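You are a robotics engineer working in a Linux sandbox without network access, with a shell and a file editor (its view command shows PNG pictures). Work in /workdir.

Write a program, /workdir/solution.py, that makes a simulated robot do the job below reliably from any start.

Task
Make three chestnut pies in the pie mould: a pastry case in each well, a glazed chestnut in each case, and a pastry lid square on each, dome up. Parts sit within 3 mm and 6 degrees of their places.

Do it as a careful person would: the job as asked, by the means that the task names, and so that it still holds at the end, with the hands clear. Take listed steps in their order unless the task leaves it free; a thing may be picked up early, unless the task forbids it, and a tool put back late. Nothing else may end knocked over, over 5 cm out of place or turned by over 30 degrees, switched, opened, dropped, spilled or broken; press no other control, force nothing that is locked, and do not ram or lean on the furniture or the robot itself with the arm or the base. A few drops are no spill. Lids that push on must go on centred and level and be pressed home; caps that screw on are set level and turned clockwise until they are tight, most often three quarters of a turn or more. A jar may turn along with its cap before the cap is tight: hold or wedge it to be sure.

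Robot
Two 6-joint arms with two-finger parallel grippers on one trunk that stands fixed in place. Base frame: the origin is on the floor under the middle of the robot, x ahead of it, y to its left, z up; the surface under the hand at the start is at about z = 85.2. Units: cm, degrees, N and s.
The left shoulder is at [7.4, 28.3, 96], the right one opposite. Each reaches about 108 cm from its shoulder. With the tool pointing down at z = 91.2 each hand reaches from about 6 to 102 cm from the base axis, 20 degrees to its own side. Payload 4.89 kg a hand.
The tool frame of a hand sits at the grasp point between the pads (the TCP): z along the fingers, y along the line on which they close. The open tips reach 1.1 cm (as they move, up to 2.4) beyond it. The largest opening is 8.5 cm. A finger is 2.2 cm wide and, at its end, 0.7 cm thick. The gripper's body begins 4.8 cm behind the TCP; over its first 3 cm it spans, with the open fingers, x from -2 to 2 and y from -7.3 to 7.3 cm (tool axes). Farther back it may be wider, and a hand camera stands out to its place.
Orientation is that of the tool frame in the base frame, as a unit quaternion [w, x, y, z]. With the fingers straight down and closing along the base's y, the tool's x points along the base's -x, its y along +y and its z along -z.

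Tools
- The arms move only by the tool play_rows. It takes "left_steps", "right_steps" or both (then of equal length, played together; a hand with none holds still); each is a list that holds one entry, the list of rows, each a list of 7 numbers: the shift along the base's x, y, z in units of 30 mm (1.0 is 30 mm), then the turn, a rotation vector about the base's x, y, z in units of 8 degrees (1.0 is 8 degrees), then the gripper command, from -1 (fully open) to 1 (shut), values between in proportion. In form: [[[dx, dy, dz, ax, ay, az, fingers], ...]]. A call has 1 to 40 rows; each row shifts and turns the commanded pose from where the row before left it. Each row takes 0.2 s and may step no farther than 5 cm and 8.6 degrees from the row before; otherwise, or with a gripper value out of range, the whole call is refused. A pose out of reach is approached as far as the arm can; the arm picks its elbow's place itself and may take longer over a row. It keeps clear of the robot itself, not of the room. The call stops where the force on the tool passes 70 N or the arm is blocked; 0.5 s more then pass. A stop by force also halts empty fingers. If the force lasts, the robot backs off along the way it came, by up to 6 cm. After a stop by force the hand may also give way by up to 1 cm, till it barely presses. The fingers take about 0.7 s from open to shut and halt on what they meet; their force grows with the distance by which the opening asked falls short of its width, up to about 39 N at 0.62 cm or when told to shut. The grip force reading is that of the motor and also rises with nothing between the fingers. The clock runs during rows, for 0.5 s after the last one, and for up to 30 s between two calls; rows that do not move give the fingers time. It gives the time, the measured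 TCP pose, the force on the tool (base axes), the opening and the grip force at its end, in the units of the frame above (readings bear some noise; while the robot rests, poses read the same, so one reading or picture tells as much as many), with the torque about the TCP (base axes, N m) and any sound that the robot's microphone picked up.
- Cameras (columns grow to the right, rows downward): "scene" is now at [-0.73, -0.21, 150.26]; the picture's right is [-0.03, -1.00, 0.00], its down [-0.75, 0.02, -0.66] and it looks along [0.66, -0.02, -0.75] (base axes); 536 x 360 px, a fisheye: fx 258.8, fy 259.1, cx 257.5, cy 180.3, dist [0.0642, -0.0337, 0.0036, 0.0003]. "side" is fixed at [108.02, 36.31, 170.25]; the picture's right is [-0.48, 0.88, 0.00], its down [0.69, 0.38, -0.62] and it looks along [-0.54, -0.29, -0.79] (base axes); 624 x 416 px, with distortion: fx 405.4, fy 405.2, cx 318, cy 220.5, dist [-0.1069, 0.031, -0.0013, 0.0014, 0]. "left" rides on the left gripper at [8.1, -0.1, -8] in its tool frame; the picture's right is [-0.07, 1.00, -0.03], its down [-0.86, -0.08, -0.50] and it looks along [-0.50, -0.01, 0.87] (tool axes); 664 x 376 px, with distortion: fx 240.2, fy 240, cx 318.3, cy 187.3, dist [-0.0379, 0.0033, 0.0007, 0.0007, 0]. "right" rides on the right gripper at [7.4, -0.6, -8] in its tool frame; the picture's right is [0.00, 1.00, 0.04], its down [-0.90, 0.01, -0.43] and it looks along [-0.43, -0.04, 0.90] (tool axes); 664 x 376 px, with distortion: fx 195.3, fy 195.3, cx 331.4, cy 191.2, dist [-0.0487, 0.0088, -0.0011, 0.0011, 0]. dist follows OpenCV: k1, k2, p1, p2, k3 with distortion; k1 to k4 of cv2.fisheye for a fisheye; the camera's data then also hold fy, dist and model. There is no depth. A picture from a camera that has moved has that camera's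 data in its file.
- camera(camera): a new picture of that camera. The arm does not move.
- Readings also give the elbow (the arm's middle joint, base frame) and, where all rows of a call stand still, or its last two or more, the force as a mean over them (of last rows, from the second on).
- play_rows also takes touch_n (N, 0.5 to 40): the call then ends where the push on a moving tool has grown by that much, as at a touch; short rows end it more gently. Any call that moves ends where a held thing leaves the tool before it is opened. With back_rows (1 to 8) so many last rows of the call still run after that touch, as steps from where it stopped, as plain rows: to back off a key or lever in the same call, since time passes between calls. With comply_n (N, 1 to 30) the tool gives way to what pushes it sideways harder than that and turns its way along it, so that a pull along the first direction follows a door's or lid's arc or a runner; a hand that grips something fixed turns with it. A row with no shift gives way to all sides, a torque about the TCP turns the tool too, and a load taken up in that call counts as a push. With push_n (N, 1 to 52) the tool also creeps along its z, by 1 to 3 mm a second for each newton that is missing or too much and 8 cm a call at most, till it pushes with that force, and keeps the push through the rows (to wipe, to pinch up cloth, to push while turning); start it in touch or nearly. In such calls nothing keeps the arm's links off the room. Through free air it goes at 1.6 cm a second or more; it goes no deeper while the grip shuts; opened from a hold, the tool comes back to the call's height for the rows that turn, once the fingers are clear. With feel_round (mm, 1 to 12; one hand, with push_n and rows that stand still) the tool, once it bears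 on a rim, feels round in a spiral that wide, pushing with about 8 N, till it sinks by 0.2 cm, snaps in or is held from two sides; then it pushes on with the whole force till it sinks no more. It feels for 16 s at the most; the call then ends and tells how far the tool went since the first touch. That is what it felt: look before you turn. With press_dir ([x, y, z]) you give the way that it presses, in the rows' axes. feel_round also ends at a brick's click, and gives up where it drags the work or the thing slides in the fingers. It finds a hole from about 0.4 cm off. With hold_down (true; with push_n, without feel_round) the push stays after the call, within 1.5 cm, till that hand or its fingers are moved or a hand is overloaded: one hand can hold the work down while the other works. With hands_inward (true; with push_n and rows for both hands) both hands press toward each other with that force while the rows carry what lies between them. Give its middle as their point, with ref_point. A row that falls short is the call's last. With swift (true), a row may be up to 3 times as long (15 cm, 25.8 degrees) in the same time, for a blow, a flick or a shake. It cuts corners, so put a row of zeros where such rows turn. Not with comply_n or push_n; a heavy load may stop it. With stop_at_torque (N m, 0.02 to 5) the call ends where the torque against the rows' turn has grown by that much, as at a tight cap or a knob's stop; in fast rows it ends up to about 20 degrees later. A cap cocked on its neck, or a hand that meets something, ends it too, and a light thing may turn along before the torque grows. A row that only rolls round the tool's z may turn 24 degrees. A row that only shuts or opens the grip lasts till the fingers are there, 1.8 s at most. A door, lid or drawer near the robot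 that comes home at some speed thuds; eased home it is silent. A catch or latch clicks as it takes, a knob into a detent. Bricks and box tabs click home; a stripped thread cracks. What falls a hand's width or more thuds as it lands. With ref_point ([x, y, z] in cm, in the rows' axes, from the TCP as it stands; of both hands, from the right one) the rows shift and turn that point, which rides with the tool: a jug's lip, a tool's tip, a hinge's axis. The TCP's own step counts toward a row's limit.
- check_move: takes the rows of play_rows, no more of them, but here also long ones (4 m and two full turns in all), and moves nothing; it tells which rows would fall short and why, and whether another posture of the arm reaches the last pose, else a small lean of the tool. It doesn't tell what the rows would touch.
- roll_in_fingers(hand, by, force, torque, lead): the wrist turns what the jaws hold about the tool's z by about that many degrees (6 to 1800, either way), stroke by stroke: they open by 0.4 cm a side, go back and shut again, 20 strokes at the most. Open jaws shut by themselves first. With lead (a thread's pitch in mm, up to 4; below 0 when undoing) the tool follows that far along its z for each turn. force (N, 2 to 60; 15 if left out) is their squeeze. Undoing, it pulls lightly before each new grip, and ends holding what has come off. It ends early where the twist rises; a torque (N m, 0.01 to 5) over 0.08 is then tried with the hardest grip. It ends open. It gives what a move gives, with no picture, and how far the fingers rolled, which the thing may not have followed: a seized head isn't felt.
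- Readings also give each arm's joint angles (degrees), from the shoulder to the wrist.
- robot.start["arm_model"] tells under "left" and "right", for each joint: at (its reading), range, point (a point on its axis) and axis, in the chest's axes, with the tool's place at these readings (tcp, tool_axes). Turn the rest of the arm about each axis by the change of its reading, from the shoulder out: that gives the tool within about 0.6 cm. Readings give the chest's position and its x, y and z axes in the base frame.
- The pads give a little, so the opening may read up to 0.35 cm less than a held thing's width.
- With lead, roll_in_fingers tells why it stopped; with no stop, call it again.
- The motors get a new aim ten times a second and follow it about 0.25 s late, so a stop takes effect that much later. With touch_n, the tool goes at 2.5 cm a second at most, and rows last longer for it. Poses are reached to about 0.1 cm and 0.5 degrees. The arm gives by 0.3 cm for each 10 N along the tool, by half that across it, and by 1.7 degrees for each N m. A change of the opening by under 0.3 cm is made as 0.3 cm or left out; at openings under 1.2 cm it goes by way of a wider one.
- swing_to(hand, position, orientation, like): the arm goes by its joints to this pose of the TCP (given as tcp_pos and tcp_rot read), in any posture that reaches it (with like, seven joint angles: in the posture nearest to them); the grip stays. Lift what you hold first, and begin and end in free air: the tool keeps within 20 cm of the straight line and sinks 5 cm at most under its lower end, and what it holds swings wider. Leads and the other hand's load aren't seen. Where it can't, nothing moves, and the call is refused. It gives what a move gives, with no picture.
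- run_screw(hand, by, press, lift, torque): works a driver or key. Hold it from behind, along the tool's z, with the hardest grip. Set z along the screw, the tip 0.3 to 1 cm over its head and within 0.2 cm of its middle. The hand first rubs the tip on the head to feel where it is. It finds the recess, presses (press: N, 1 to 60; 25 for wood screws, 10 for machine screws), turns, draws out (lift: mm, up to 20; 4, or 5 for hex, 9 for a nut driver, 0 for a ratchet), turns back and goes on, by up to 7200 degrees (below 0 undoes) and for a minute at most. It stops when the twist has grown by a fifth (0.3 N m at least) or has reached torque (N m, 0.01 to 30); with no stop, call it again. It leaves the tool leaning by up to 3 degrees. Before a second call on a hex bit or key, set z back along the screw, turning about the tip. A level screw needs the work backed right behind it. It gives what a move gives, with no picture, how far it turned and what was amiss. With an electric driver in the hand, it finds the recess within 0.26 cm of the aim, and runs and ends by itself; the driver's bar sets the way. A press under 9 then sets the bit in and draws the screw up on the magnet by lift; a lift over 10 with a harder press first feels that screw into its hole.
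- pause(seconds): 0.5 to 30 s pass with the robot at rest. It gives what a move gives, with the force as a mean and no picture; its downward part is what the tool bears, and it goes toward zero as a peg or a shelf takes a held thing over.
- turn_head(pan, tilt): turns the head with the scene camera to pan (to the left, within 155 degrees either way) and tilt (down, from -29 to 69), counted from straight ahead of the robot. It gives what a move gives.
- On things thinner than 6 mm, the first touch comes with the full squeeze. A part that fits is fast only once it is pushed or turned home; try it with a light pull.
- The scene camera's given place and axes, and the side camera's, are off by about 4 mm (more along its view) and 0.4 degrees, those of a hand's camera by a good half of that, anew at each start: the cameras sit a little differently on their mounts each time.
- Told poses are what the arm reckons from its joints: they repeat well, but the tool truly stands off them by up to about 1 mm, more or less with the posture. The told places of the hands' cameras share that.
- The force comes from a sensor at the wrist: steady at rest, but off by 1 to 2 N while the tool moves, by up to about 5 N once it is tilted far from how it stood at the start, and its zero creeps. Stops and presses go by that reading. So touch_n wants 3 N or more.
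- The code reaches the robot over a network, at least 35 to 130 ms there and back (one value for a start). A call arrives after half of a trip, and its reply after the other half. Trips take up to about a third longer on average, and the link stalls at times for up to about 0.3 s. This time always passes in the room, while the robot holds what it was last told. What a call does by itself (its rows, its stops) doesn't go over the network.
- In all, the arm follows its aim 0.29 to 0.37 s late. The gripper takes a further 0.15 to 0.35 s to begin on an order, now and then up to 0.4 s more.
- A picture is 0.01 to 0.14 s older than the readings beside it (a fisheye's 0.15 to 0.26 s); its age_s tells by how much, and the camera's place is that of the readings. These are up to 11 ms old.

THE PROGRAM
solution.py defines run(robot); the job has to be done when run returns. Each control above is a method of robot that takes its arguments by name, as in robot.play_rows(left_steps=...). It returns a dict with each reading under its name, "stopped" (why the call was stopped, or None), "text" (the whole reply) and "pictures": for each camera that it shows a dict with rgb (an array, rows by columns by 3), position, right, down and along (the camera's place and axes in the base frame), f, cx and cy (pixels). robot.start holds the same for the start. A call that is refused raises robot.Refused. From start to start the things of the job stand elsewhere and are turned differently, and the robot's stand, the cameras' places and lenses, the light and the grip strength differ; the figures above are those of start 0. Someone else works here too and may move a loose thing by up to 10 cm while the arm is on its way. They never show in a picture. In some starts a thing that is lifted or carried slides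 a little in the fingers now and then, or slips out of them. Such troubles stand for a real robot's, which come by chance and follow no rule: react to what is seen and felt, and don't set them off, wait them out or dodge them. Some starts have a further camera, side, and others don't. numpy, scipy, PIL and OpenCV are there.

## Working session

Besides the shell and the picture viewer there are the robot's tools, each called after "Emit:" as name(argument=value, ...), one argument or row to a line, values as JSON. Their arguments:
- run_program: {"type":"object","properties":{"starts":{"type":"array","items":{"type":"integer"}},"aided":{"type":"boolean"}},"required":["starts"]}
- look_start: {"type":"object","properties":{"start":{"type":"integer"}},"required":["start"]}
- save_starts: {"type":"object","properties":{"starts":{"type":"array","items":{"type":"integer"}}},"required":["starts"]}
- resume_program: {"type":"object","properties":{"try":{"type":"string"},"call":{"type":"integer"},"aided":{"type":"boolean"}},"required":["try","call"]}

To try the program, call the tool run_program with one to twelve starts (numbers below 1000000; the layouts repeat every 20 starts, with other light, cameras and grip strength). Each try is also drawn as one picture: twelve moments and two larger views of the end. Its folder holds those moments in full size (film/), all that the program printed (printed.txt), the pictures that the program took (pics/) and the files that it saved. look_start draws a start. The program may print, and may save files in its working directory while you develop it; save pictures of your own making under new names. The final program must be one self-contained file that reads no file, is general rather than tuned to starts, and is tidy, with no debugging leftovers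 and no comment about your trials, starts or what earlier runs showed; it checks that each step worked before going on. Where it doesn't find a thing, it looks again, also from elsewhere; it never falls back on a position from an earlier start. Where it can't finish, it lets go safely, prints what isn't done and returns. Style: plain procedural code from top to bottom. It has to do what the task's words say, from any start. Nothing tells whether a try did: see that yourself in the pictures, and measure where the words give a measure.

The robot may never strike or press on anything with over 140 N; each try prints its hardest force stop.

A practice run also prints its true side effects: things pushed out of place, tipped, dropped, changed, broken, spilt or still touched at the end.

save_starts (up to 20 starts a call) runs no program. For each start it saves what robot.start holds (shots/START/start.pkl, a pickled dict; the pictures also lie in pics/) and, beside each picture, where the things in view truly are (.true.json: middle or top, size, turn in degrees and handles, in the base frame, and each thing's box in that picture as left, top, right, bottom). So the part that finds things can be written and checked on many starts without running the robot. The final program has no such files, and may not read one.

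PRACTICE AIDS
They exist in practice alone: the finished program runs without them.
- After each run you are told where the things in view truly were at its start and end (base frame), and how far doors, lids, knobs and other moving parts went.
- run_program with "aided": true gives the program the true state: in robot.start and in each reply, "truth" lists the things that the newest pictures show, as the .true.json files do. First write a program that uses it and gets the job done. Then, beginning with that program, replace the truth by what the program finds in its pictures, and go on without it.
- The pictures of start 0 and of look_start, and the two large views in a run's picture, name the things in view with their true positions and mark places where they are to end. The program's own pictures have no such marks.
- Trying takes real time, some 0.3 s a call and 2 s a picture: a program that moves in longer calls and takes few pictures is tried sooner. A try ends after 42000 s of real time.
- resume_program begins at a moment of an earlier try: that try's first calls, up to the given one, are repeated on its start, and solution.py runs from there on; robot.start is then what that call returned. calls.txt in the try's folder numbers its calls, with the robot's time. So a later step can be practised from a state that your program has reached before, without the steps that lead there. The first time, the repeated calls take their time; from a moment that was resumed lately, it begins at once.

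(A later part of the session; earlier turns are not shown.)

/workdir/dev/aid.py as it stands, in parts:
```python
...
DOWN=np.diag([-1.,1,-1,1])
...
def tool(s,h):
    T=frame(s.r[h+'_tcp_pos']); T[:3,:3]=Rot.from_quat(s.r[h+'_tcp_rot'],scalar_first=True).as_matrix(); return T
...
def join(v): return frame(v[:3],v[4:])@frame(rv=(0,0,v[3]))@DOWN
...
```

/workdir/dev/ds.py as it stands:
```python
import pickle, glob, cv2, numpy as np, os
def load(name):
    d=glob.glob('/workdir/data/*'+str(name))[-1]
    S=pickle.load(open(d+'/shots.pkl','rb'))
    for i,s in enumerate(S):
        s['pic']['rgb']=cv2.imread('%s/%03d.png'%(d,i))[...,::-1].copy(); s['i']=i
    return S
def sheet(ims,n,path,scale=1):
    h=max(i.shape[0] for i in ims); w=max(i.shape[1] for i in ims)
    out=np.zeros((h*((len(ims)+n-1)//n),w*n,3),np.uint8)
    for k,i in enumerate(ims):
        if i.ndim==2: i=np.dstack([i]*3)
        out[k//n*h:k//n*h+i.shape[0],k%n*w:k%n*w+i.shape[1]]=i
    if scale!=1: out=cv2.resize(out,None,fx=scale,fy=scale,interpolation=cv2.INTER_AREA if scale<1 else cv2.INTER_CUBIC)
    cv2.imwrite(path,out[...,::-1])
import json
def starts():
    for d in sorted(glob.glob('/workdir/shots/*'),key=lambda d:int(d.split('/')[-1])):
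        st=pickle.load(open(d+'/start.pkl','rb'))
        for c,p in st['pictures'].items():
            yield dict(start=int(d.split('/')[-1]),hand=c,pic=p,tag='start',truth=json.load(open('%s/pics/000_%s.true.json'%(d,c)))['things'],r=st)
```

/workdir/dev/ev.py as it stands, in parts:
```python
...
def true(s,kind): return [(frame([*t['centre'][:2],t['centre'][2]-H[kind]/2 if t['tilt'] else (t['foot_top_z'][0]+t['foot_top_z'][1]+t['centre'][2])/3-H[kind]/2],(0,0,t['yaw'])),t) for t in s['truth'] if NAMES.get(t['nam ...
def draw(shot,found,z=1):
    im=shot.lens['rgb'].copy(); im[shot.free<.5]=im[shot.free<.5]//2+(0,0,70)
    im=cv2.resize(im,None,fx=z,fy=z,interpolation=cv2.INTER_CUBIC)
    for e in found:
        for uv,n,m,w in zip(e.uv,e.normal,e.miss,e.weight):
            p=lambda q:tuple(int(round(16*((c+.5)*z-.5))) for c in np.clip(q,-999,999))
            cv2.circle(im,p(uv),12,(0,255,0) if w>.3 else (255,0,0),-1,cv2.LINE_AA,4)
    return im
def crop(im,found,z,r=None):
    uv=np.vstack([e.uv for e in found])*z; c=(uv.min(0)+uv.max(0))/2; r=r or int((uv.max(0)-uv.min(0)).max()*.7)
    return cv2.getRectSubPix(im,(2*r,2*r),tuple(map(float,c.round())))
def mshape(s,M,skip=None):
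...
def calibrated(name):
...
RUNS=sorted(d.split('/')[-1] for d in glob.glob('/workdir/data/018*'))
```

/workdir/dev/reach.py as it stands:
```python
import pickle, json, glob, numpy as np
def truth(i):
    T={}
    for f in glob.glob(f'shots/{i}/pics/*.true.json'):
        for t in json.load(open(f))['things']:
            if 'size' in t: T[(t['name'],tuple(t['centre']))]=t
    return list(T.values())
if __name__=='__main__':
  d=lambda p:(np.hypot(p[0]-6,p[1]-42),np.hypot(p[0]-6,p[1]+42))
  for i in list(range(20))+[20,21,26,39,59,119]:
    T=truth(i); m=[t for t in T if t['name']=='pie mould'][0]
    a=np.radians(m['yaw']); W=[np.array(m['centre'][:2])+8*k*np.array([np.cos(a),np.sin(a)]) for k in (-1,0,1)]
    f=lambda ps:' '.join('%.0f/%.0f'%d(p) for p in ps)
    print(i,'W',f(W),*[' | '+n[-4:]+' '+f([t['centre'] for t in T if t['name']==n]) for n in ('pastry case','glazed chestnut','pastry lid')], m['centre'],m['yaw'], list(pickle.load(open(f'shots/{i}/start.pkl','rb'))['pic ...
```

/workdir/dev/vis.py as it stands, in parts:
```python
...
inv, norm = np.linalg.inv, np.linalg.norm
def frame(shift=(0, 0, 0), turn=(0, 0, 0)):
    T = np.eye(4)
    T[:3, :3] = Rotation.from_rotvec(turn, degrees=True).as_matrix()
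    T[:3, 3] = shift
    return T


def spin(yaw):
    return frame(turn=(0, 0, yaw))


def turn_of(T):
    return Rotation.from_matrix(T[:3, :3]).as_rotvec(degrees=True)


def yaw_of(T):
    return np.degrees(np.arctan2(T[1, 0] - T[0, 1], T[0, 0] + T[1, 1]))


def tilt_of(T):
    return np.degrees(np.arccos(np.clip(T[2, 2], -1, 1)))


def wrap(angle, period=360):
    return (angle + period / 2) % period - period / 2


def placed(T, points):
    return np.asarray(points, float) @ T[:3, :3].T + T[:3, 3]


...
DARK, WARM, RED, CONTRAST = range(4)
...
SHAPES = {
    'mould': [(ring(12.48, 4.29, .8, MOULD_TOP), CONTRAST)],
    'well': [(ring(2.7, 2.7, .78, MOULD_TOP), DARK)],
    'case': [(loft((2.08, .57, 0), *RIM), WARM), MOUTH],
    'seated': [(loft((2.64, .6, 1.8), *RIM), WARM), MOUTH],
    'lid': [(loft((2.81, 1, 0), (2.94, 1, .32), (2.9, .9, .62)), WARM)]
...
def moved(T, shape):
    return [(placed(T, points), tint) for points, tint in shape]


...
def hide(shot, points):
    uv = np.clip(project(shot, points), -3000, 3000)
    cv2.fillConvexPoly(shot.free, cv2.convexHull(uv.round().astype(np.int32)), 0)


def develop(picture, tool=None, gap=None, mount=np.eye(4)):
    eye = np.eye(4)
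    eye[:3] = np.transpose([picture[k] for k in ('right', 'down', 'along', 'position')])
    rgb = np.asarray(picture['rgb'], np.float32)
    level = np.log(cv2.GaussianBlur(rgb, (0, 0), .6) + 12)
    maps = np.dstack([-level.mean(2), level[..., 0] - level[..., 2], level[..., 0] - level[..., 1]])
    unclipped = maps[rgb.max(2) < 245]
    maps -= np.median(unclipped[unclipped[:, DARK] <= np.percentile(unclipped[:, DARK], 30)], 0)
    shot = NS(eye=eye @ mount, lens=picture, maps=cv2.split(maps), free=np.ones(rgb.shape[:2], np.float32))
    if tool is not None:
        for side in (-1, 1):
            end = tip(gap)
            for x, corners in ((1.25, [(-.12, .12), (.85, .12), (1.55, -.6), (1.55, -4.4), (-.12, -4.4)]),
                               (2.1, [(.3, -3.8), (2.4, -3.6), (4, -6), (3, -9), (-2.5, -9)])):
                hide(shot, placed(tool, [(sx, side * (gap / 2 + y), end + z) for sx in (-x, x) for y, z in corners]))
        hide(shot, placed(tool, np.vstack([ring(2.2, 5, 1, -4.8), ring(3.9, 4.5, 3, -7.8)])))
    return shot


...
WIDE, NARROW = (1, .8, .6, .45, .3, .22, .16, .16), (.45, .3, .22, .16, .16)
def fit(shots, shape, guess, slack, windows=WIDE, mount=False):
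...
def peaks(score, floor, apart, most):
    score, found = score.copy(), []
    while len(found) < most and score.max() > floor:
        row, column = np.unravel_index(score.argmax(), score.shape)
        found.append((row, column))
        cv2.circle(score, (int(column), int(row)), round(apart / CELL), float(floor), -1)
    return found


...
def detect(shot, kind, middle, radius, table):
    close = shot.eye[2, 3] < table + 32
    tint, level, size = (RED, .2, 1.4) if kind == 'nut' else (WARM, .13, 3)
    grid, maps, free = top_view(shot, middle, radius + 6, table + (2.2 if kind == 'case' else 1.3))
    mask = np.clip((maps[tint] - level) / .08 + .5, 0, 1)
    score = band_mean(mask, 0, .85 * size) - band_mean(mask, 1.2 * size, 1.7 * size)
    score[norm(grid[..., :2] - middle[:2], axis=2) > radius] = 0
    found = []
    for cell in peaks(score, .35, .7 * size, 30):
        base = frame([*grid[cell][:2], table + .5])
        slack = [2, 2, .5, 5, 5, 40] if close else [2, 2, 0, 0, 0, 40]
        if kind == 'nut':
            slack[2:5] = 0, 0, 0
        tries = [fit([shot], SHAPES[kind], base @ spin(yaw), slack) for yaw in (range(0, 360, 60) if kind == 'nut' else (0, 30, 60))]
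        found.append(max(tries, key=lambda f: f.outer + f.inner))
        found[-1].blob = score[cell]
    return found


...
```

View /workdir/v/a.png

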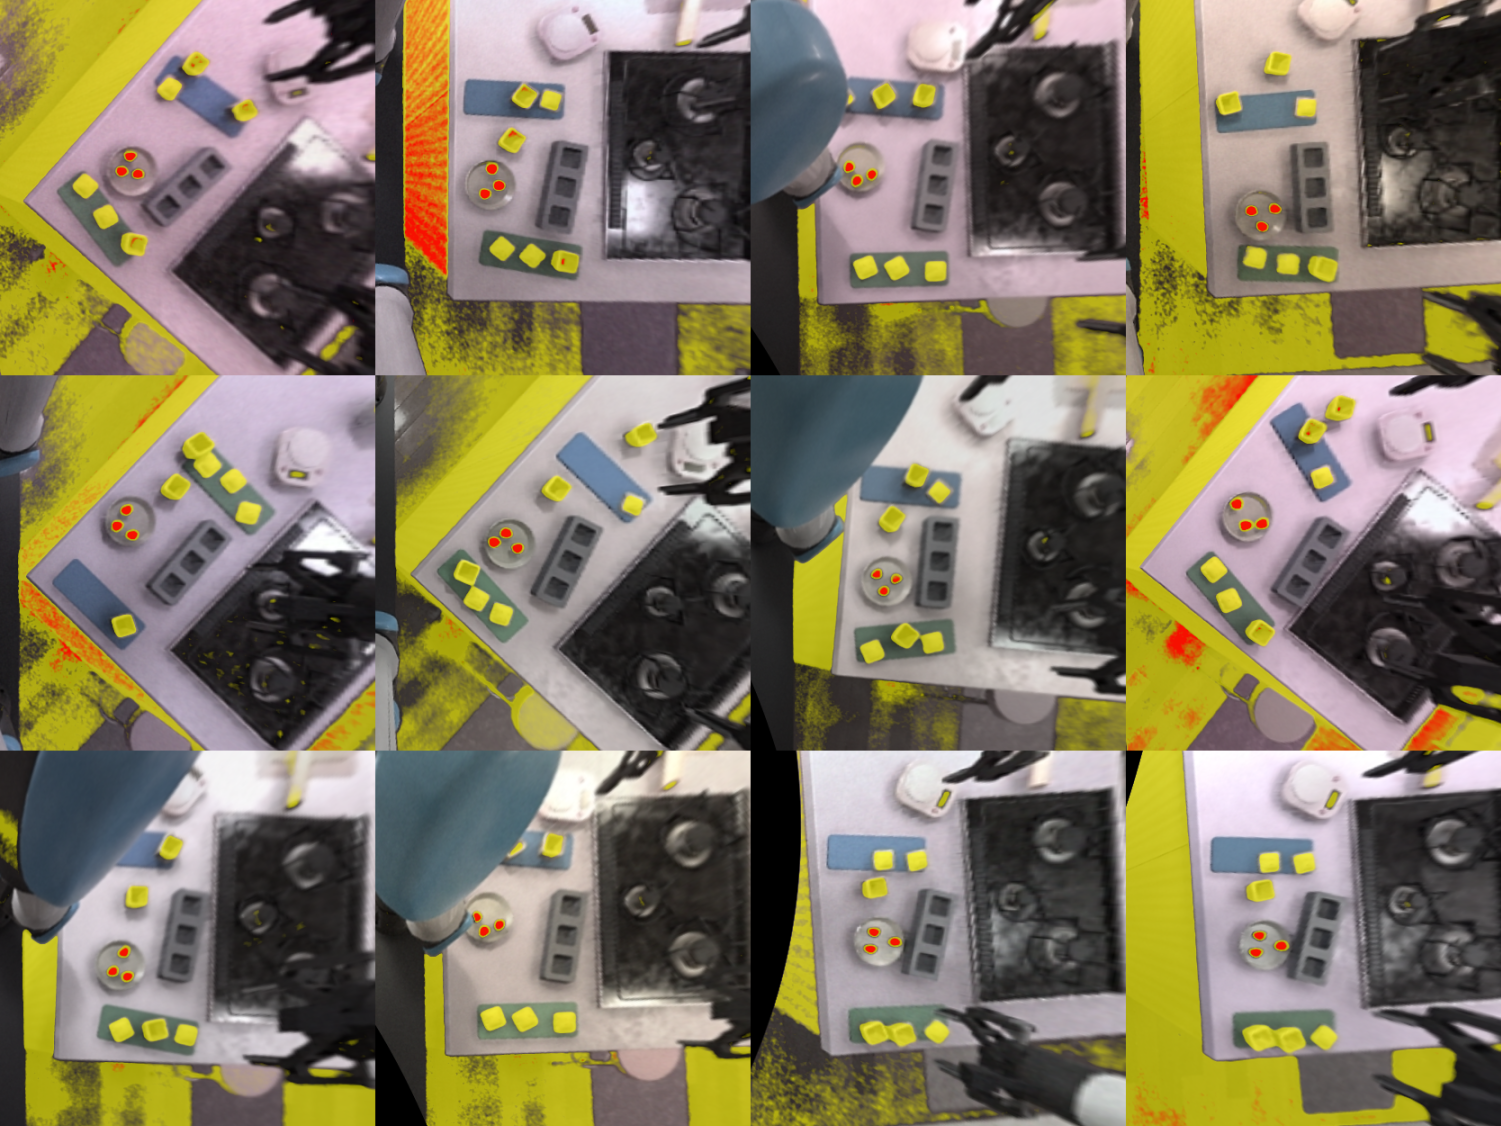

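```bash
cd /workdir/dev; python - <<'EOF'
s=open('vis.py').read()
s=s.replace("""    score, found = score.copy(), []
""","""    score, found = np.where(score >= cv2.dilate(score, np.ones((5, 5))), score, floor).astype(float), []
""").replace("score.max() > floor:","score.max() > floor + 1e-6:")
s=s.replace("peaks(score, .35, .7 * size, 30)","peaks(score, .55, size, 12)")
open('vis.py','w').write(s)
EOF
cat > t4.py <<'EOF'
from ev import *; import time, collections
R=collections.defaultdict(list); t0=time.time()
def go(s,sh,tag,mid,rad,table,name,tol):
    for kind in ('case','lid','nut'):
        D=detect(sh,kind,mid,rad,table)
        for f in D:
            d,k=min((norm((f.T-T)[:2,3]),k) for k in ('case','lid','nut') for T,_ in true(s,k)); f.k=k if d<3.5 else 'none'
            R[tag,kind,f.k].append((f.blob,f.outer,f.inner))
        for T,_ in true(s,kind):
            if norm(T[:2,3]-mid)<rad-1 and not any(norm((f.T-T)[:2,3])<tol for f in D): print('miss',name,tag,s.get('i'),kind,end='; ')
for s in starts():
    if s['hand']!='scene': continue
    M=true(s,'mould')[0][0]; go(s,develop(s['pic']),'scene',M[:2,3],52,M[2,3],s['start'],2.8)
for n in RUNS:
    S,m=calibrated(n)
    for s in S:
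        if s['tag']!='look': continue
        p=placed(s['tool'],(2.3,0,13))[:2]
        go(s,s['shot'],'look',p,4,m[s['hand']].M[2,3],n,.6)
print()
for k,v in sorted(R.items()): print(k,len(v),*np.percentile(v,[0,10,50,90,100],axis=0).T)
print(time.time()-t0)
EOF
python t4.py
```

```text
miss 6 scene None case; miss 12 scene None nut; miss 18 scene None lid; miss 26 scene None case; miss 26 scene None case; 
('look', 'case', 'case') 22 [0.77 0.89 0.98 0.99 0.99] [0.7  0.87 0.92 0.99 0.99] [0.81 0.83 0.93 0.97 0.98]
('look', 'case', 'lid') 19 [0.56 0.97 1.   1.   1.  ] [0.24 0.4  0.44 0.95 0.97] [0.17 0.19 0.23 0.35 0.54]
('look', 'lid', 'case') 22 [0.75 0.88 0.95 0.96 0.97] [0.29 0.32 0.69 0.9  0.97] [0.1  0.12 0.2  0.23 0.28]
('look', 'lid', 'lid') 18 [0.92 0.99 1.   1.   1.  ] [0.92 0.96 0.99 0.99 1.  ] [0.91 0.94 0.96 0.96 0.97]
('look', 'nut', 'nut') 27 [0.57 0.67 1.   1.   1.  ] [0.9  0.94 0.98 0.99 0.99] [0. 0. 0. 0. 0.]
('scene', 'case', 'case') 75 [0.61 0.72 0.93 0.99 0.99] [0.36 0.44 0.56 0.77 0.89] [0.42 0.5  0.67 0.81 0.93]
('scene', 'case', 'lid') 76 [0.76 0.9  0.98 1.   1.  ] [0.35 0.41 0.58 0.86 0.94] [0.02 0.1  0.18 0.32 0.54]
('scene', 'case', 'none') 47 [0.55 0.56 0.59 0.68 1.  ] [0.02 0.07 0.27 0.37 0.61] [0.01 0.11 0.28 0.38 0.61]
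('scene', 'case', 'nut') 1 [0.55 0.55 0.55 0.55 0.55] [0.02 0.02 0.02 0.02 0.02] [0.4 0.4 0.4 0.4 0.4]
('scene', 'lid', 'case') 72 [0.6  0.71 0.92 0.99 0.99] [0.42 0.59 0.72 0.86 0.93] [0.02 0.1  0.18 0.26 0.35]
('scene', 'lid', 'lid') 77 [0.76 0.91 0.98 1.   1.  ] [0.63 0.74 0.91 0.96 0.98] [0.   0.05 0.17 0.33 0.42]
('scene', 'lid', 'none') 46 [0.55 0.56 0.59 0.72 0.87] [0.07 0.2  0.32 0.6  0.75] [0.   0.02 0.07 0.29 0.33]
('scene', 'lid', 'nut') 2 [0.57 0.57 0.57 0.57 0.57] [0.07 0.08 0.09 0.1  0.1 ] [0.19 0.2  0.22 0.25 0.26]
('scene', 'nut', 'none') 2 [0.58 0.58 0.61 0.63 0.63] [0.52 0.53 0.58 0.63 0.65] [0. 0. 0. 0. 0.]
('scene', 'nut', 'nut') 77 [0.64 0.75 0.93 0.99 1.  ] [0.43 0.48 0.62 0.83 0.91] [0. 0. 0. 0. 0.]
33.51231145858765
```

```bash
cd /workdir/dev; cat > t6.py <<'EOF'
from ev import *; import time, collections
R=collections.defaultdict(list); rng=np.random.default_rng(0); ims=[]
def noisy(T,a=.25,b=4): return T@frame(rng.normal(0,a,3)*(1,1,0),(0,0,rng.normal(0,b)))
def near(s,kind,p): return min(true(s,kind),key=lambda a:norm(a[0][:3,3]-p))
def rec(key,f,T,t,tool,kind,shot=None,lim=.2):
    e=(spin(-yaw_of(tool@DOWN))@(f.T-T))[:3,3]; y=wrap(yaw_of(f.T)-yaw_of(T),360 if kind=='nut' else 90)
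    R[key].append([*e,y,tilt_of(f.T)-t['tilt'],f.outer,f.inner,f.seen])
    if norm(e[:2])>lim or abs(y)>8:
        print(n,i,key,e,round(y)); ims.append(cv2.resize(crop(draw(shot,f.found[-1],3),f.found[-1],3),(300,300)))
for n in RUNS:
    S,m=calibrated(n)
    for i,s in enumerate(S):
        k=s['kind']; sh=s['shot']
        if s['tag'] in('pre','over','check'): M=m[s['hand']].Mv
        if s['tag']=='pre':
            T,t=near(s,k,s['tool'][:3,3]); tl=8 if k!='nut' else 0
            f=fit([S[i-1]['shot']],SHAPES[k],noisy(T),[2,2,.5*(k!='nut'),tl,tl,40]); rec((k,'look'),f,T,t,s['tool'],k,S[i-1]['shot'],.3)
            f=fit([S[i-1]['shot'],sh],SHAPES[k],f.T,[2,2,.5,tl,tl,40],NARROW); rec((k,'look+pre'),f,T,t,s['tool'],k,sh)
        if s['tag']=='over':
            T,t=near(s,k,s['tool'][:3,3]-(0,0,2)); tl=5 if k!='nut' else 0
            f=fit([sh],SHAPES[k],noisy(T,.15,2),[.4,.4,.2,tl,tl,8],NARROW); rec((k,'held'),f,T,t,s['tool'],k,sh)
            hide(sh,placed(T,SHAPES[k][0][0]*1.05))
            if n[-3:]!='101':
                f=fit([sh],mshape(s,M),noisy(M,.15,.5),[1,1,0,0,0,3],NARROW); rec((k,'mould'),f,M,dict(tilt=0),s['tool'],k,sh)
        if s['tag']=='check':
            T,t=near(s,k,S[i-1]['tool'][:3,3]-(0,0,5)); shape=SHAPES['seated' if k=='case' else k]
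            f=fit([sh],shape,noisy(T,.2),[1,1,0,0,0,20]); rec((k,'check'),f,T,t,s['tool'],k,sh)
            f=fit([sh],shape,noisy(T,.2),[1,1,.5,8,8,20]); rec((k,'check6'),f,T,t,s['tool'],k,sh,.4)
            if k!='nut': f=fit([sh,S[i-1]['shot']],shape,noisy(T,.2),[1,1,.5,8,8,20]); rec((k,'check+post'),f,T,t,s['tool'],k,S[i-1]['shot'])
for k,v in sorted(R.items()): v=np.array(v); print('%-22s'%str(k),len(v),'mean',v.mean(0)[:5],'sd',v.std(0)[:5],'min',v.min(0)[5:])
if ims: sheet(ims[:15],5,'../v/a.png')
EOF
python t6.py
```

```text
018_start101 10 ('case', 'look') [ 0.08 -0.31 -0.02] 0
018_start101 10 ('case', 'look+pre') [ 0.2  -0.29 -0.03] -1
018_start101 11 ('case', 'held') [ 0.18 -0.19  0.  ] 4
018_start101 22 ('case', 'look+pre') [-0.15 -0.14 -0.1 ] 0
018_start101 29 ('case', 'held') [-0.11 -0.19  0.07] 2
018_start101 38 ('nut', 'check') [0.03 0.12 0.  ] 12
018_start101 63 ('lid', 'held') [ 0.2   0.15 -0.12] 3
018_start101 69 ('lid', 'held') [ 0.29  0.05 -0.18] 1
018_start104 11 ('case', 'held') [ 0.13 -0.16 -0.14] 1
018_start104 41 ('nut', 'mould') [ 0.01 -0.49 -0.  ] 0
018_start104 47 ('lid', 'held') [ 0.3  -0.1  -0.22] -2
018_start104 53 ('lid', 'held') [ 0.28  0.01 -0.21] 1
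018_start104 59 ('lid', 'held') [ 0.29  0.07 -0.22] 1
018_start106 10 ('case', 'look+pre') [ 0.21 -0.1  -0.04] 0
018_start106 11 ('case', 'held') [ 0.41  0.33 -0.41] 1
018_start106 47 ('lid', 'held') [ 0.23  0.11 -0.21] 1
018_start106 53 ('lid', 'held') [ 0.35 -0.06 -0.18] -1
018_start106 59 ('lid', 'held') [ 0.3   0.06 -0.26] 1
018_start108 10 ('case', 'look') [ 0.35 -0.02  0.13] 0
018_start108 10 ('case', 'look+pre') [0.35 0.04 0.04] 0
018_start108 23 ('case', 'held') [-0.18 -0.16  0.09] 2
018_start108 47 ('lid', 'held') [ 0.29  0.07 -0.16] 1
018_start108 53 ('lid', 'held') [ 0.18  0.13 -0.08] 2
018_start108 59 ('lid', 'held') [ 0.19 -0.06 -0.19] -2
018_start109 11 ('case', 'held') [ 0.03  0.22 -0.04] -1
018_start109 60 ('lid', 'held') [ 0.18  0.12 -0.15] 2
018_start119 53 ('lid', 'held') [ 0.3   0.1  -0.18] 1
018_start119 59 ('lid', 'held') [ 0.29 -0.02 -0.17] -1
('case', 'check')      17 mean [-0.01 -0.02  0.    0.02  0.  ] sd [0.05 0.04 0.   0.16 0.  ] min [0.74 0.9  1.  ]
('case', 'check+post') 17 mean [-0.01 -0.01  0.04  0.02  0.53] sd [0.06 0.04 0.05 0.16 0.27] min [0.89 0.9  1.  ]
('case', 'check6')     17 mean [-0.06 -0.    0.1   0.04  1.09] sd [0.08 0.04 0.09 0.16 0.72] min [0.95 0.87 1.  ]
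('case', 'held')       17 mean [ 0.04 -0.01 -0.02 -0.02  1.19] sd [0.13 0.15 0.12 2.38 2.11] min [0.55 0.43 0.64]
('case', 'look')       22 mean [ 0.03 -0.06 -0.06 -0.13  0.37] sd [0.11 0.08 0.13 0.39 0.96] min [0.72 0.79 1.  ]
('case', 'look+pre')   22 mean [ 0.05 -0.07 -0.04 -0.21  0.27] sd [0.11 0.08 0.06 0.42 0.43] min [0.76 0.8  1.  ]
('case', 'mould')      15 mean [-0.01 -0.    0.   -0.01  0.  ] sd [0.03 0.02 0.   0.14 0.  ] min [0.49 0.89 0.3 ]
('lid', 'check')       18 mean [-0.01 -0.01  0.    0.09  0.  ] sd [0.05 0.04 0.   0.19 0.  ] min [0.67 0.88 1.  ]
('lid', 'check+post')  18 mean [-0.01 -0.02  0.03  0.11  0.58] sd [0.05 0.04 0.06 0.17 0.32] min [0.73 0.89 1.  ]
('lid', 'check6')      18 mean [-0.02 -0.01  0.05  0.1   0.35] sd [0.06 0.04 0.1  0.22 0.23] min [0.75 0.88 1.  ]
('lid', 'held')        18 mean [ 0.24  0.04 -0.17  0.68  3.45] sd [0.07 0.07 0.05 1.36 1.77] min [0.23 0.84 0.63]
('lid', 'look')        18 mean [-0.   -0.03  0.02 -0.02  0.49] sd [0.06 0.05 0.1  0.37 0.31] min [0.91 0.91 1.  ]
('lid', 'look+pre')    18 mean [ 0.01 -0.04  0.01 -0.01  0.43] sd [0.05 0.05 0.04 0.34 0.27] min [0.91 0.91 1.  ]
('lid', 'mould')       15 mean [-0.01 -0.01  0.   -0.01  0.  ] sd [0.05 0.03 0.   0.27 0.  ] min [0.63 0.73 0.3 ]
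('nut', 'check')       17 mean [ 0.05  0.04  0.   -0.06  0.  ] sd [0.06 0.07 0.   4.57 0.  ] min [0.44 0.   1.  ]
('nut', 'check6')      17 mean [-0.01  0.04  0.19 -0.87  1.55] sd [0.11 0.07 0.36 2.73 1.23] min [0.6 0.  1. ]
('nut', 'held')        17 mean [-0.   -0.03  0.05 -0.29 -0.59] sd [0.05 0.05 0.04 2.21 1.19] min [0.84 0.   0.57]
('nut', 'look')        21 mean [ 0.01 -0.01 -0.   -0.09  0.  ] sd [0.04 0.05 0.   1.25 0.  ] min [0.9 0.  1. ]
('nut', 'look+pre')    21 mean [ 0.   -0.01  0.04 -0.73  0.  ] sd [0.04 0.05 0.04 1.15 0.  ] min [0.89 0.   1.  ]
('nut', 'mould')       14 mean [ 0.04 -0.05  0.   -0.08  0.  ] sd [0.02 0.13 0.   0.12 0.  ] min [0.58 0.43 0.71]
```

View /workdir/v/a.png

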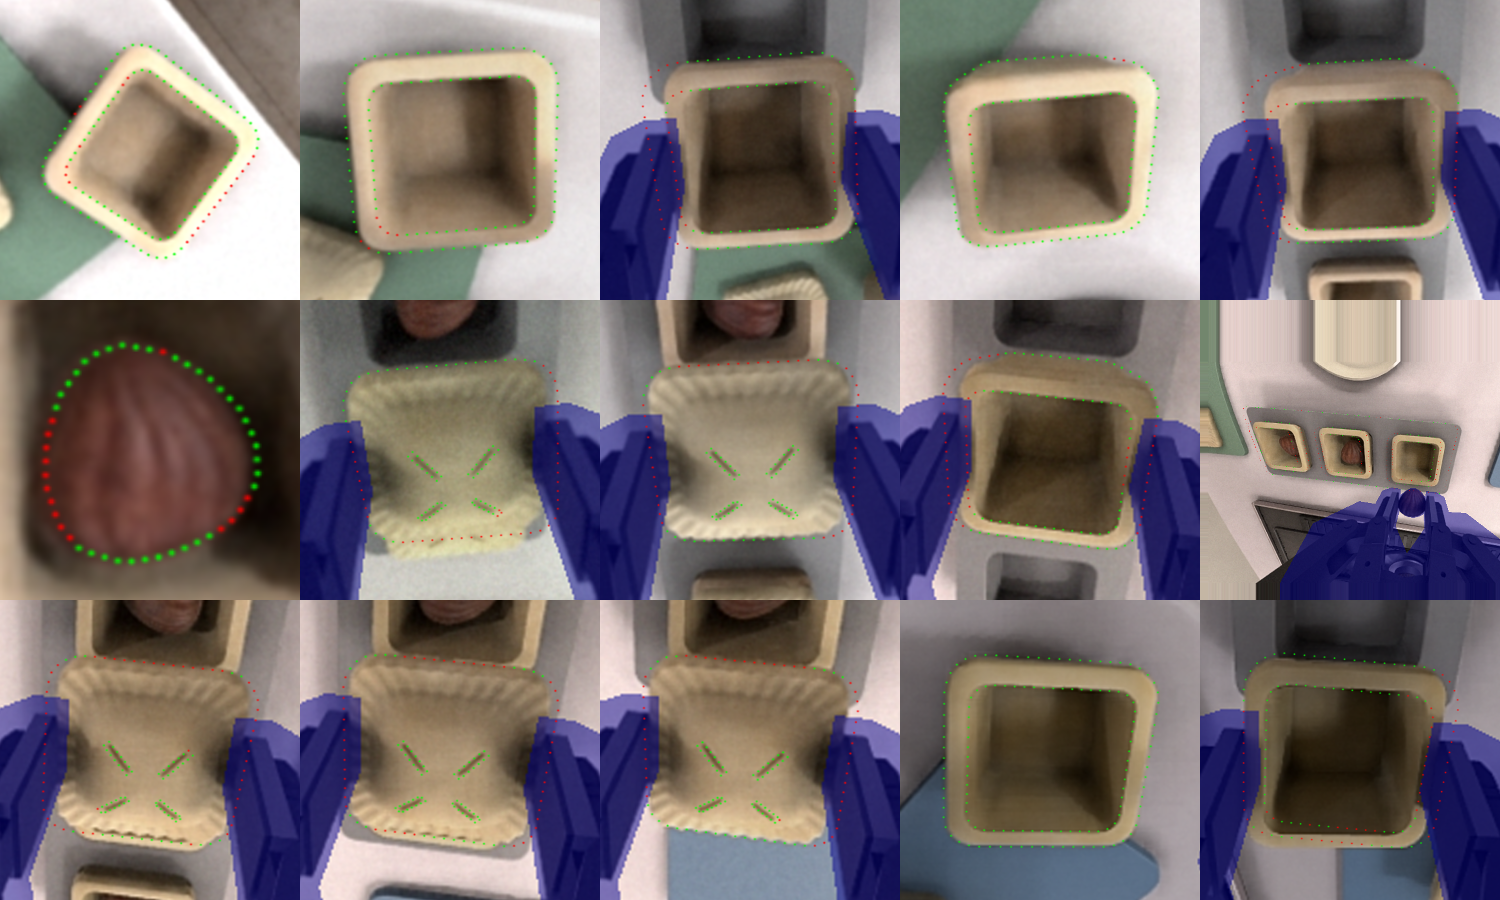

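```bash
cd /workdir/dev; python - <<'EOF'
s=open('vis.py').read()
s=s.replace("maps = np.dstack([-level.mean(2), level[..., 0] - level[..., 2], level[..., 0] - level[..., 1]])","maps = level @ np.float32([[-1, -1, -1], [3, 0, -3], [3, -4, 1]]).T / 3")
s=s.replace("(RED, .2, 1.4)","(RED, .13, 1.4)")
open('vis.py','w').write(s)
EOF
cat > t7.py <<'EOF'
from ev import *; import time, collections
rng=np.random.default_rng(0)
def near(s,kind,p): return min(true(s,kind),key=lambda a:norm(a[0][:3,3]-p))
L=[]
for n in RUNS:
    S,m=calibrated(n); L+=[s for s in S if s['tag']=='over' and s['kind']!='nut']
for k in ('case','lid'):
  for w,sx,sz in ((5.6,1,1),(5.8,1,1),(5.7,1,1),(5.7,1.02,1),(5.7,1.02,1.02),(5.8,1.02,1.02),(5.8,1.04,1.04)):
    R=[]
    for s in L:
        T,t=near(s,k,s['tool'][:3,3]-(0,0,2))
        if s['kind']!=k or t['tilt']: continue
        y=yaw_of(s['tool']@DOWN); T=T@spin(90*round((y-yaw_of(T))/90))
        f=fit([s['shot']],moved(np.diag([sx,s['gap']/w,sz,1]),SHAPES[k]),T@frame((rng.normal(0,.15),0,0)),[.4,.2,.2,4,4,4],NARROW)
        R.append([*(inv(T)@f.T)[:3,3],*turn_of(inv(T)@f.T),f.outer,f.inner])
    print(k,w,sx,sz,np.mean(R,0),np.std(R,0)[:6])
EOF
python t7.py; python t6.py | grep nut
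```

```text
case 5.6 1 1 [ 0.09 -0.   -0.07  0.59 -0.44  0.24  0.82  0.75] [0.05 0.03 0.07 0.36 0.49 0.23]
case 5.8 1 1 [-0.04  0.01  0.06  0.71  0.17  0.42  0.87  0.74] [0.06 0.02 0.08 0.34 0.47 0.27]
case 5.7 1 1 [ 0.01 -0.    0.01  0.59 -0.06  0.21  0.87  0.74] [0.06 0.03 0.07 0.33 0.42 0.27]
case 5.7 1.02 1 [ 0.05  0.   -0.07  0.67  0.56  0.33  0.87  0.74] [0.05 0.03 0.07 0.3  0.45 0.29]
case 5.7 1.02 1.02 [ 0.08  0.   -0.14  0.65  0.39  0.31  0.87  0.74] [0.06 0.03 0.07 0.27 0.44 0.3 ]
case 5.8 1.02 1.02 [ 0.04  0.01 -0.1   0.69  0.54  0.47  0.84  0.73] [0.07 0.03 0.09 0.31 0.53 0.4 ]
case 5.8 1.04 1.04 [ 0.11  0.02 -0.26  0.78  0.93  0.67  0.76  0.73] [0.07 0.03 0.09 0.42 0.51 0.54]
lid 5.6 1 1 [ 0.13 -0.02 -0.08  0.06 -0.63  0.01  0.62  0.94] [0.04 0.04 0.03 0.33 0.98 0.27]
lid 5.8 1 1 [ 0.   -0.02  0.05  0.08 -0.08  0.03  0.63  0.93] [0.05 0.04 0.03 0.27 0.8  0.29]
lid 5.7 1 1 [ 0.07 -0.02 -0.02  0.1  -0.34  0.06  0.63  0.94] [0.05 0.04 0.03 0.28 0.81 0.28]
lid 5.7 1.02 1 [ 0.11 -0.02 -0.08  0.1   0.35  0.08  0.63  0.93] [0.05 0.04 0.03 0.24 0.71 0.27]
lid 5.7 1.02 1.02 [ 0.12 -0.02 -0.11  0.08  0.14  0.04  0.63  0.93] [0.05 0.04 0.03 0.25 0.7  0.25]
lid 5.8 1.02 1.02 [ 0.05 -0.02 -0.04  0.08  0.26  0.06  0.61  0.91] [0.05 0.04 0.04 0.29 0.84 0.24]
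lid 5.8 1.04 1.04 [ 0.09 -0.02 -0.11  0.04  0.58  0.03  0.57  0.87] [0.05 0.04 0.05 0.32 0.89 0.25]
018_start104 41 ('nut', 'mould') [ 0.01 -0.49 -0.  ] 0
('nut', 'check')       17 mean [0.05 0.02 0.   0.06 0.  ] sd [0.06 0.06 0.   2.94 0.  ] min [0.51 0.   1.  ]
('nut', 'check6')      17 mean [-0.02  0.01  0.24 -0.01  1.56] sd [0.1  0.05 0.31 3.17 1.06] min [0.66 0.   1.  ]
('nut', 'held')        17 mean [-0.02 -0.03  0.07 -0.45 -0.59] sd [0.05 0.05 0.05 2.35 1.19] min [0.83 0.   0.57]
('nut', 'look')        21 mean [ 0.01 -0.01 -0.   -0.09  0.  ] sd [0.04 0.05 0.   1.47 0.  ] min [0.89 0.   1.  ]
('nut', 'look+pre')    21 mean [-0.   -0.01  0.04 -0.72  0.  ] sd [0.04 0.05 0.04 1.3  0.  ] min [0.88 0.   1.  ]
('nut', 'mould')       14 mean [ 0.04 -0.05  0.   -0.08  0.  ] sd [0.02 0.13 0.   0.12 0.  ] min [0.58 0.43 0.71]
```

```bash
cd /workdir; cat > dev/t8.py <<'EOF'
import sys; sys.path.insert(0,'dev')
from reach import *; from vis import *
np.set_printoptions(precision=1,suppress=True)
st=pickle.load(open('shots/0/start.pkl','rb')); print({h:[j['range'] for j in (st['arm_model'][h]['joints'])] for h in ('left','right')})
for i in range(20):
    T=truth(i); D=[t for t in T if 'dish' in t['name']][0]; N=[t for t in T if t['name']=='glazed chestnut']; out=[]
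    for t in N:
        P=frame((*t['centre'][:2],0),(0,0,t['yaw'])); r=norm(P[:2,3]-D['centre'][:2]); o=[]
        for k in (1,0):
            def pen(sh):
                F=placed(P@spin(90*k)@frame((sh,0,0)),[(x,y*s,0) for x in (-1.1,1.1) for y in (2.5,) for s in (-1,1)])
                return (np.interp(norm(F[:,:2]-D['centre'][:2],axis=1),[5.2,6.8],[0,1.2])).max()
            F=placed(P@spin(90*k),[(x,2.5*s,0) for x in (-1.1,0,1.1) for s in (-1,1)])
            nb=min(norm(F[:,:2]-u['centre'][:2],axis=1).min() for u in N if u is not t)-1.45
            o.append('%.1f/%.1f%s'%(pen(0),min(pen(s) for s in (np.linspace(-1.2,.2,8) if k else np.linspace(-.6,.6,7))),'!%.1f'%nb if nb<.2 else ''))
        out.append('r%.1f x%s y%s'%(r,*o))
    print(i,D['size'],' | '.join(out))
EOF
python dev/t8.py
```

```text
Traceback (most recent call last):
  File "/workdir/dev/t8.py", line 4, in <module>
    st=pickle.load(open('shots/0/start.pkl','rb')); print({h:[j['range'] for j in (st['arm_model'][h]['joints'])] for h in ('left','right')})
                                                                                   ~~~~~~~~~~~~~~~~~~^^^^^^^^^^
KeyError: 'joints'
```

```bash
cd /workdir; sed -i "s/print({h:\[j\['range'\].*/print(str(st['arm_model']['left'])[:1100])/" dev/t8.py; python dev/t8.py
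```

```text
{'at': [-5.8, -7.49, 0.0, 90.9, 83.56, 90.1, -5.87], 'range': [[-170.0, 170.0], [-95.0, 112.0], [0.0, 0.0], [2.0, 164.0], [-66.0, 273.0], [-170.0, 170.0], [-175.0, 175.0]], 'point': [[6.0, 42.0, 0.0], [7.39, 28.27, 0.0], [7.39, 28.27, 0.0], [0.56, 40.74, 42.14], [39.3, 44.68, 46.64], [40.59, 32.04, 46.64], [50.56, 33.07, 36.66]], 'axis': [[0.0, 0.0, -1.0], [-0.101, 0.9949, 0.0], [0.0, 0.0, 0.0], [-0.101, 0.9949, 0.0], [0.101, -0.9949, 0.0], [0.9949, 0.101, 0.0026], [-0.0024, -0.002, 1.0]], 'slides': [False, False, False, False, False, False, False], 'tcp': [50.59, 33.1, 22.46], 'tool_axes': [[-1.0, 0.0013, -0.0024], [0.0013, 1.0, 0.002], [0.0024, 0.002, -1.0]]}
0 [14.0, 13.6, 1.7] r4.0 x1.1/0.8 y0.9/0.6 | r4.3 x1.2/0.6 y1.2/1.2 | r3.4 x0.1/0.0 y0.6/0.5
1 [14.0, 13.6, 1.7] r4.0 x0.7/0.6 y1.2/1.0!-0.0 | r2.6 x0.1/0.0 y0.0/0.0!0.2 | r3.7 x0.9/0.8 y0.2/0.0
2 [14.0, 13.6, 1.7] r4.3 x1.2/1.2 y1.2/1.0 | r1.8 x0.0/0.0 y0.0/0.0 | r4.4 x1.1/0.5 y1.2/1.2
3 [14.0, 13.6, 1.7] r2.1 x0.0/0.0 y0.0/0.0 | r4.0 x0.7/0.6 y1.2/1.0 | r3.0 x0.3/0.0 y0.3/0.1
4 [14.0, 13.6, 1.7] r2.7 x0.0/0.0 y0.1/0.1 | r4.3 x1.2/1.2 y1.2/1.1 | r2.2 x0.0/0.0 y0.0/0.0
5 [14.0, 13.6, 1.7] r2.4 x0.0/0.0 y0.0/0.0 | r4.4 x1.2/1.2 y1.0/0.7 | r3.0 x0.3/0.3 y0.0/0.0
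6 [14.0, 13.6, 1.7] r4.1 x1.1/0.7 y1.1/0.8 | r3.1 x0.5/0.3 y0.1/0.0 | r4.0 x1.1/1.0 y0.4/0.1
7 [14.0, 13.6, 1.7] r4.5 x1.2/1.2 y0.9/0.5 | r2.5 x0.0/0.0 y0.0/0.0 | r3.0 x0.4/0.3 y0.4/0.1
8 [14.0, 13.6, 1.7] r3.7 x0.9/0.9 y0.3/0.0 | r3.4 x0.7/0.3 y0.5/0.2 | r3.6 x0.2/0.1 y0.8/0.8
9 [14.0, 13.6, 1.7] r3.0 x0.1/0.0 y0.4/0.3 | r4.3 x1.2/1.2 y1.2/0.9 | r2.3 x0.0/0.0 y0.0/0.0
10 [14.0, 13.6, 1.7] r2.6 x0.1/0.0 y0.0/0.0 | r3.1 x0.4/0.4 y0.0/0.0!-0.4 | r4.0 x0.4/0.2!0.1 y1.1/1.1
11 [14.0, 13.6, 1.7] r2.7 x0.0/0.0 y0.2/0.0 | r3.4 x0.6/0.6 y0.0/0.0 | r4.6 x1.1/0.4 y1.2/1.2
12 [14.0, 13.6, 1.7] r2.7 x0.2/0.1 y0.0/0.0 | r3.2 x0.0/0.0 y0.5/0.5 | r2.9 x0.3/0.0 y0.1/0.0
13 [14.0, 13.6, 1.7] r2.5 x0.0/0.0 y0.0/0.0!0.1 | r4.1 x1.0/0.8 y1.2/1.0 | r2.7 x0.0/0.0 y0.2/0.0
14 [14.0, 13.6, 1.7] r2.9 x0.0/0.0!-0.1 y0.3/0.2!0.0 | r2.3 x0.0/0.0!0.1 y0.0/0.0 | r3.1 x0.0/0.0 y0.4/0.4
15 [14.0, 13.6, 1.7] r3.3 x0.6/0.6 y0.4/0.1 | r2.2 x0.0/0.0 y0.0/0.0 | r4.5 x1.2/0.9 y1.2/1.2
16 [14.0, 13.6, 1.7] r4.7 x1.1/0.3 y1.2/1.2 | r4.7 x1.2/1.2 y1.2/0.8 | r2.7 x0.0/0.0 y0.1/0.0
17 [14.0, 13.6, 1.7] r3.6 x0.8/0.8 y0.3/0.0 | r3.9 x1.1/1.0 y0.7/0.3 | r4.4 x0.6/0.5 y1.2/1.2
18 [14.0, 13.6, 1.7] r3.9 x1.1/0.8 y0.8/0.5 | r3.7 x0.9/0.9 y0.7/0.3 | r2.6 x0.1/0.1 y0.0/0.0
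19 [14.0, 13.6, 1.7] r4.7 x1.2/0.6 y1.2/1.2 | r2.9 x0.0/0.0 y0.3/0.2 | r3.3 x0.6/0.2 y0.5/0.3
```

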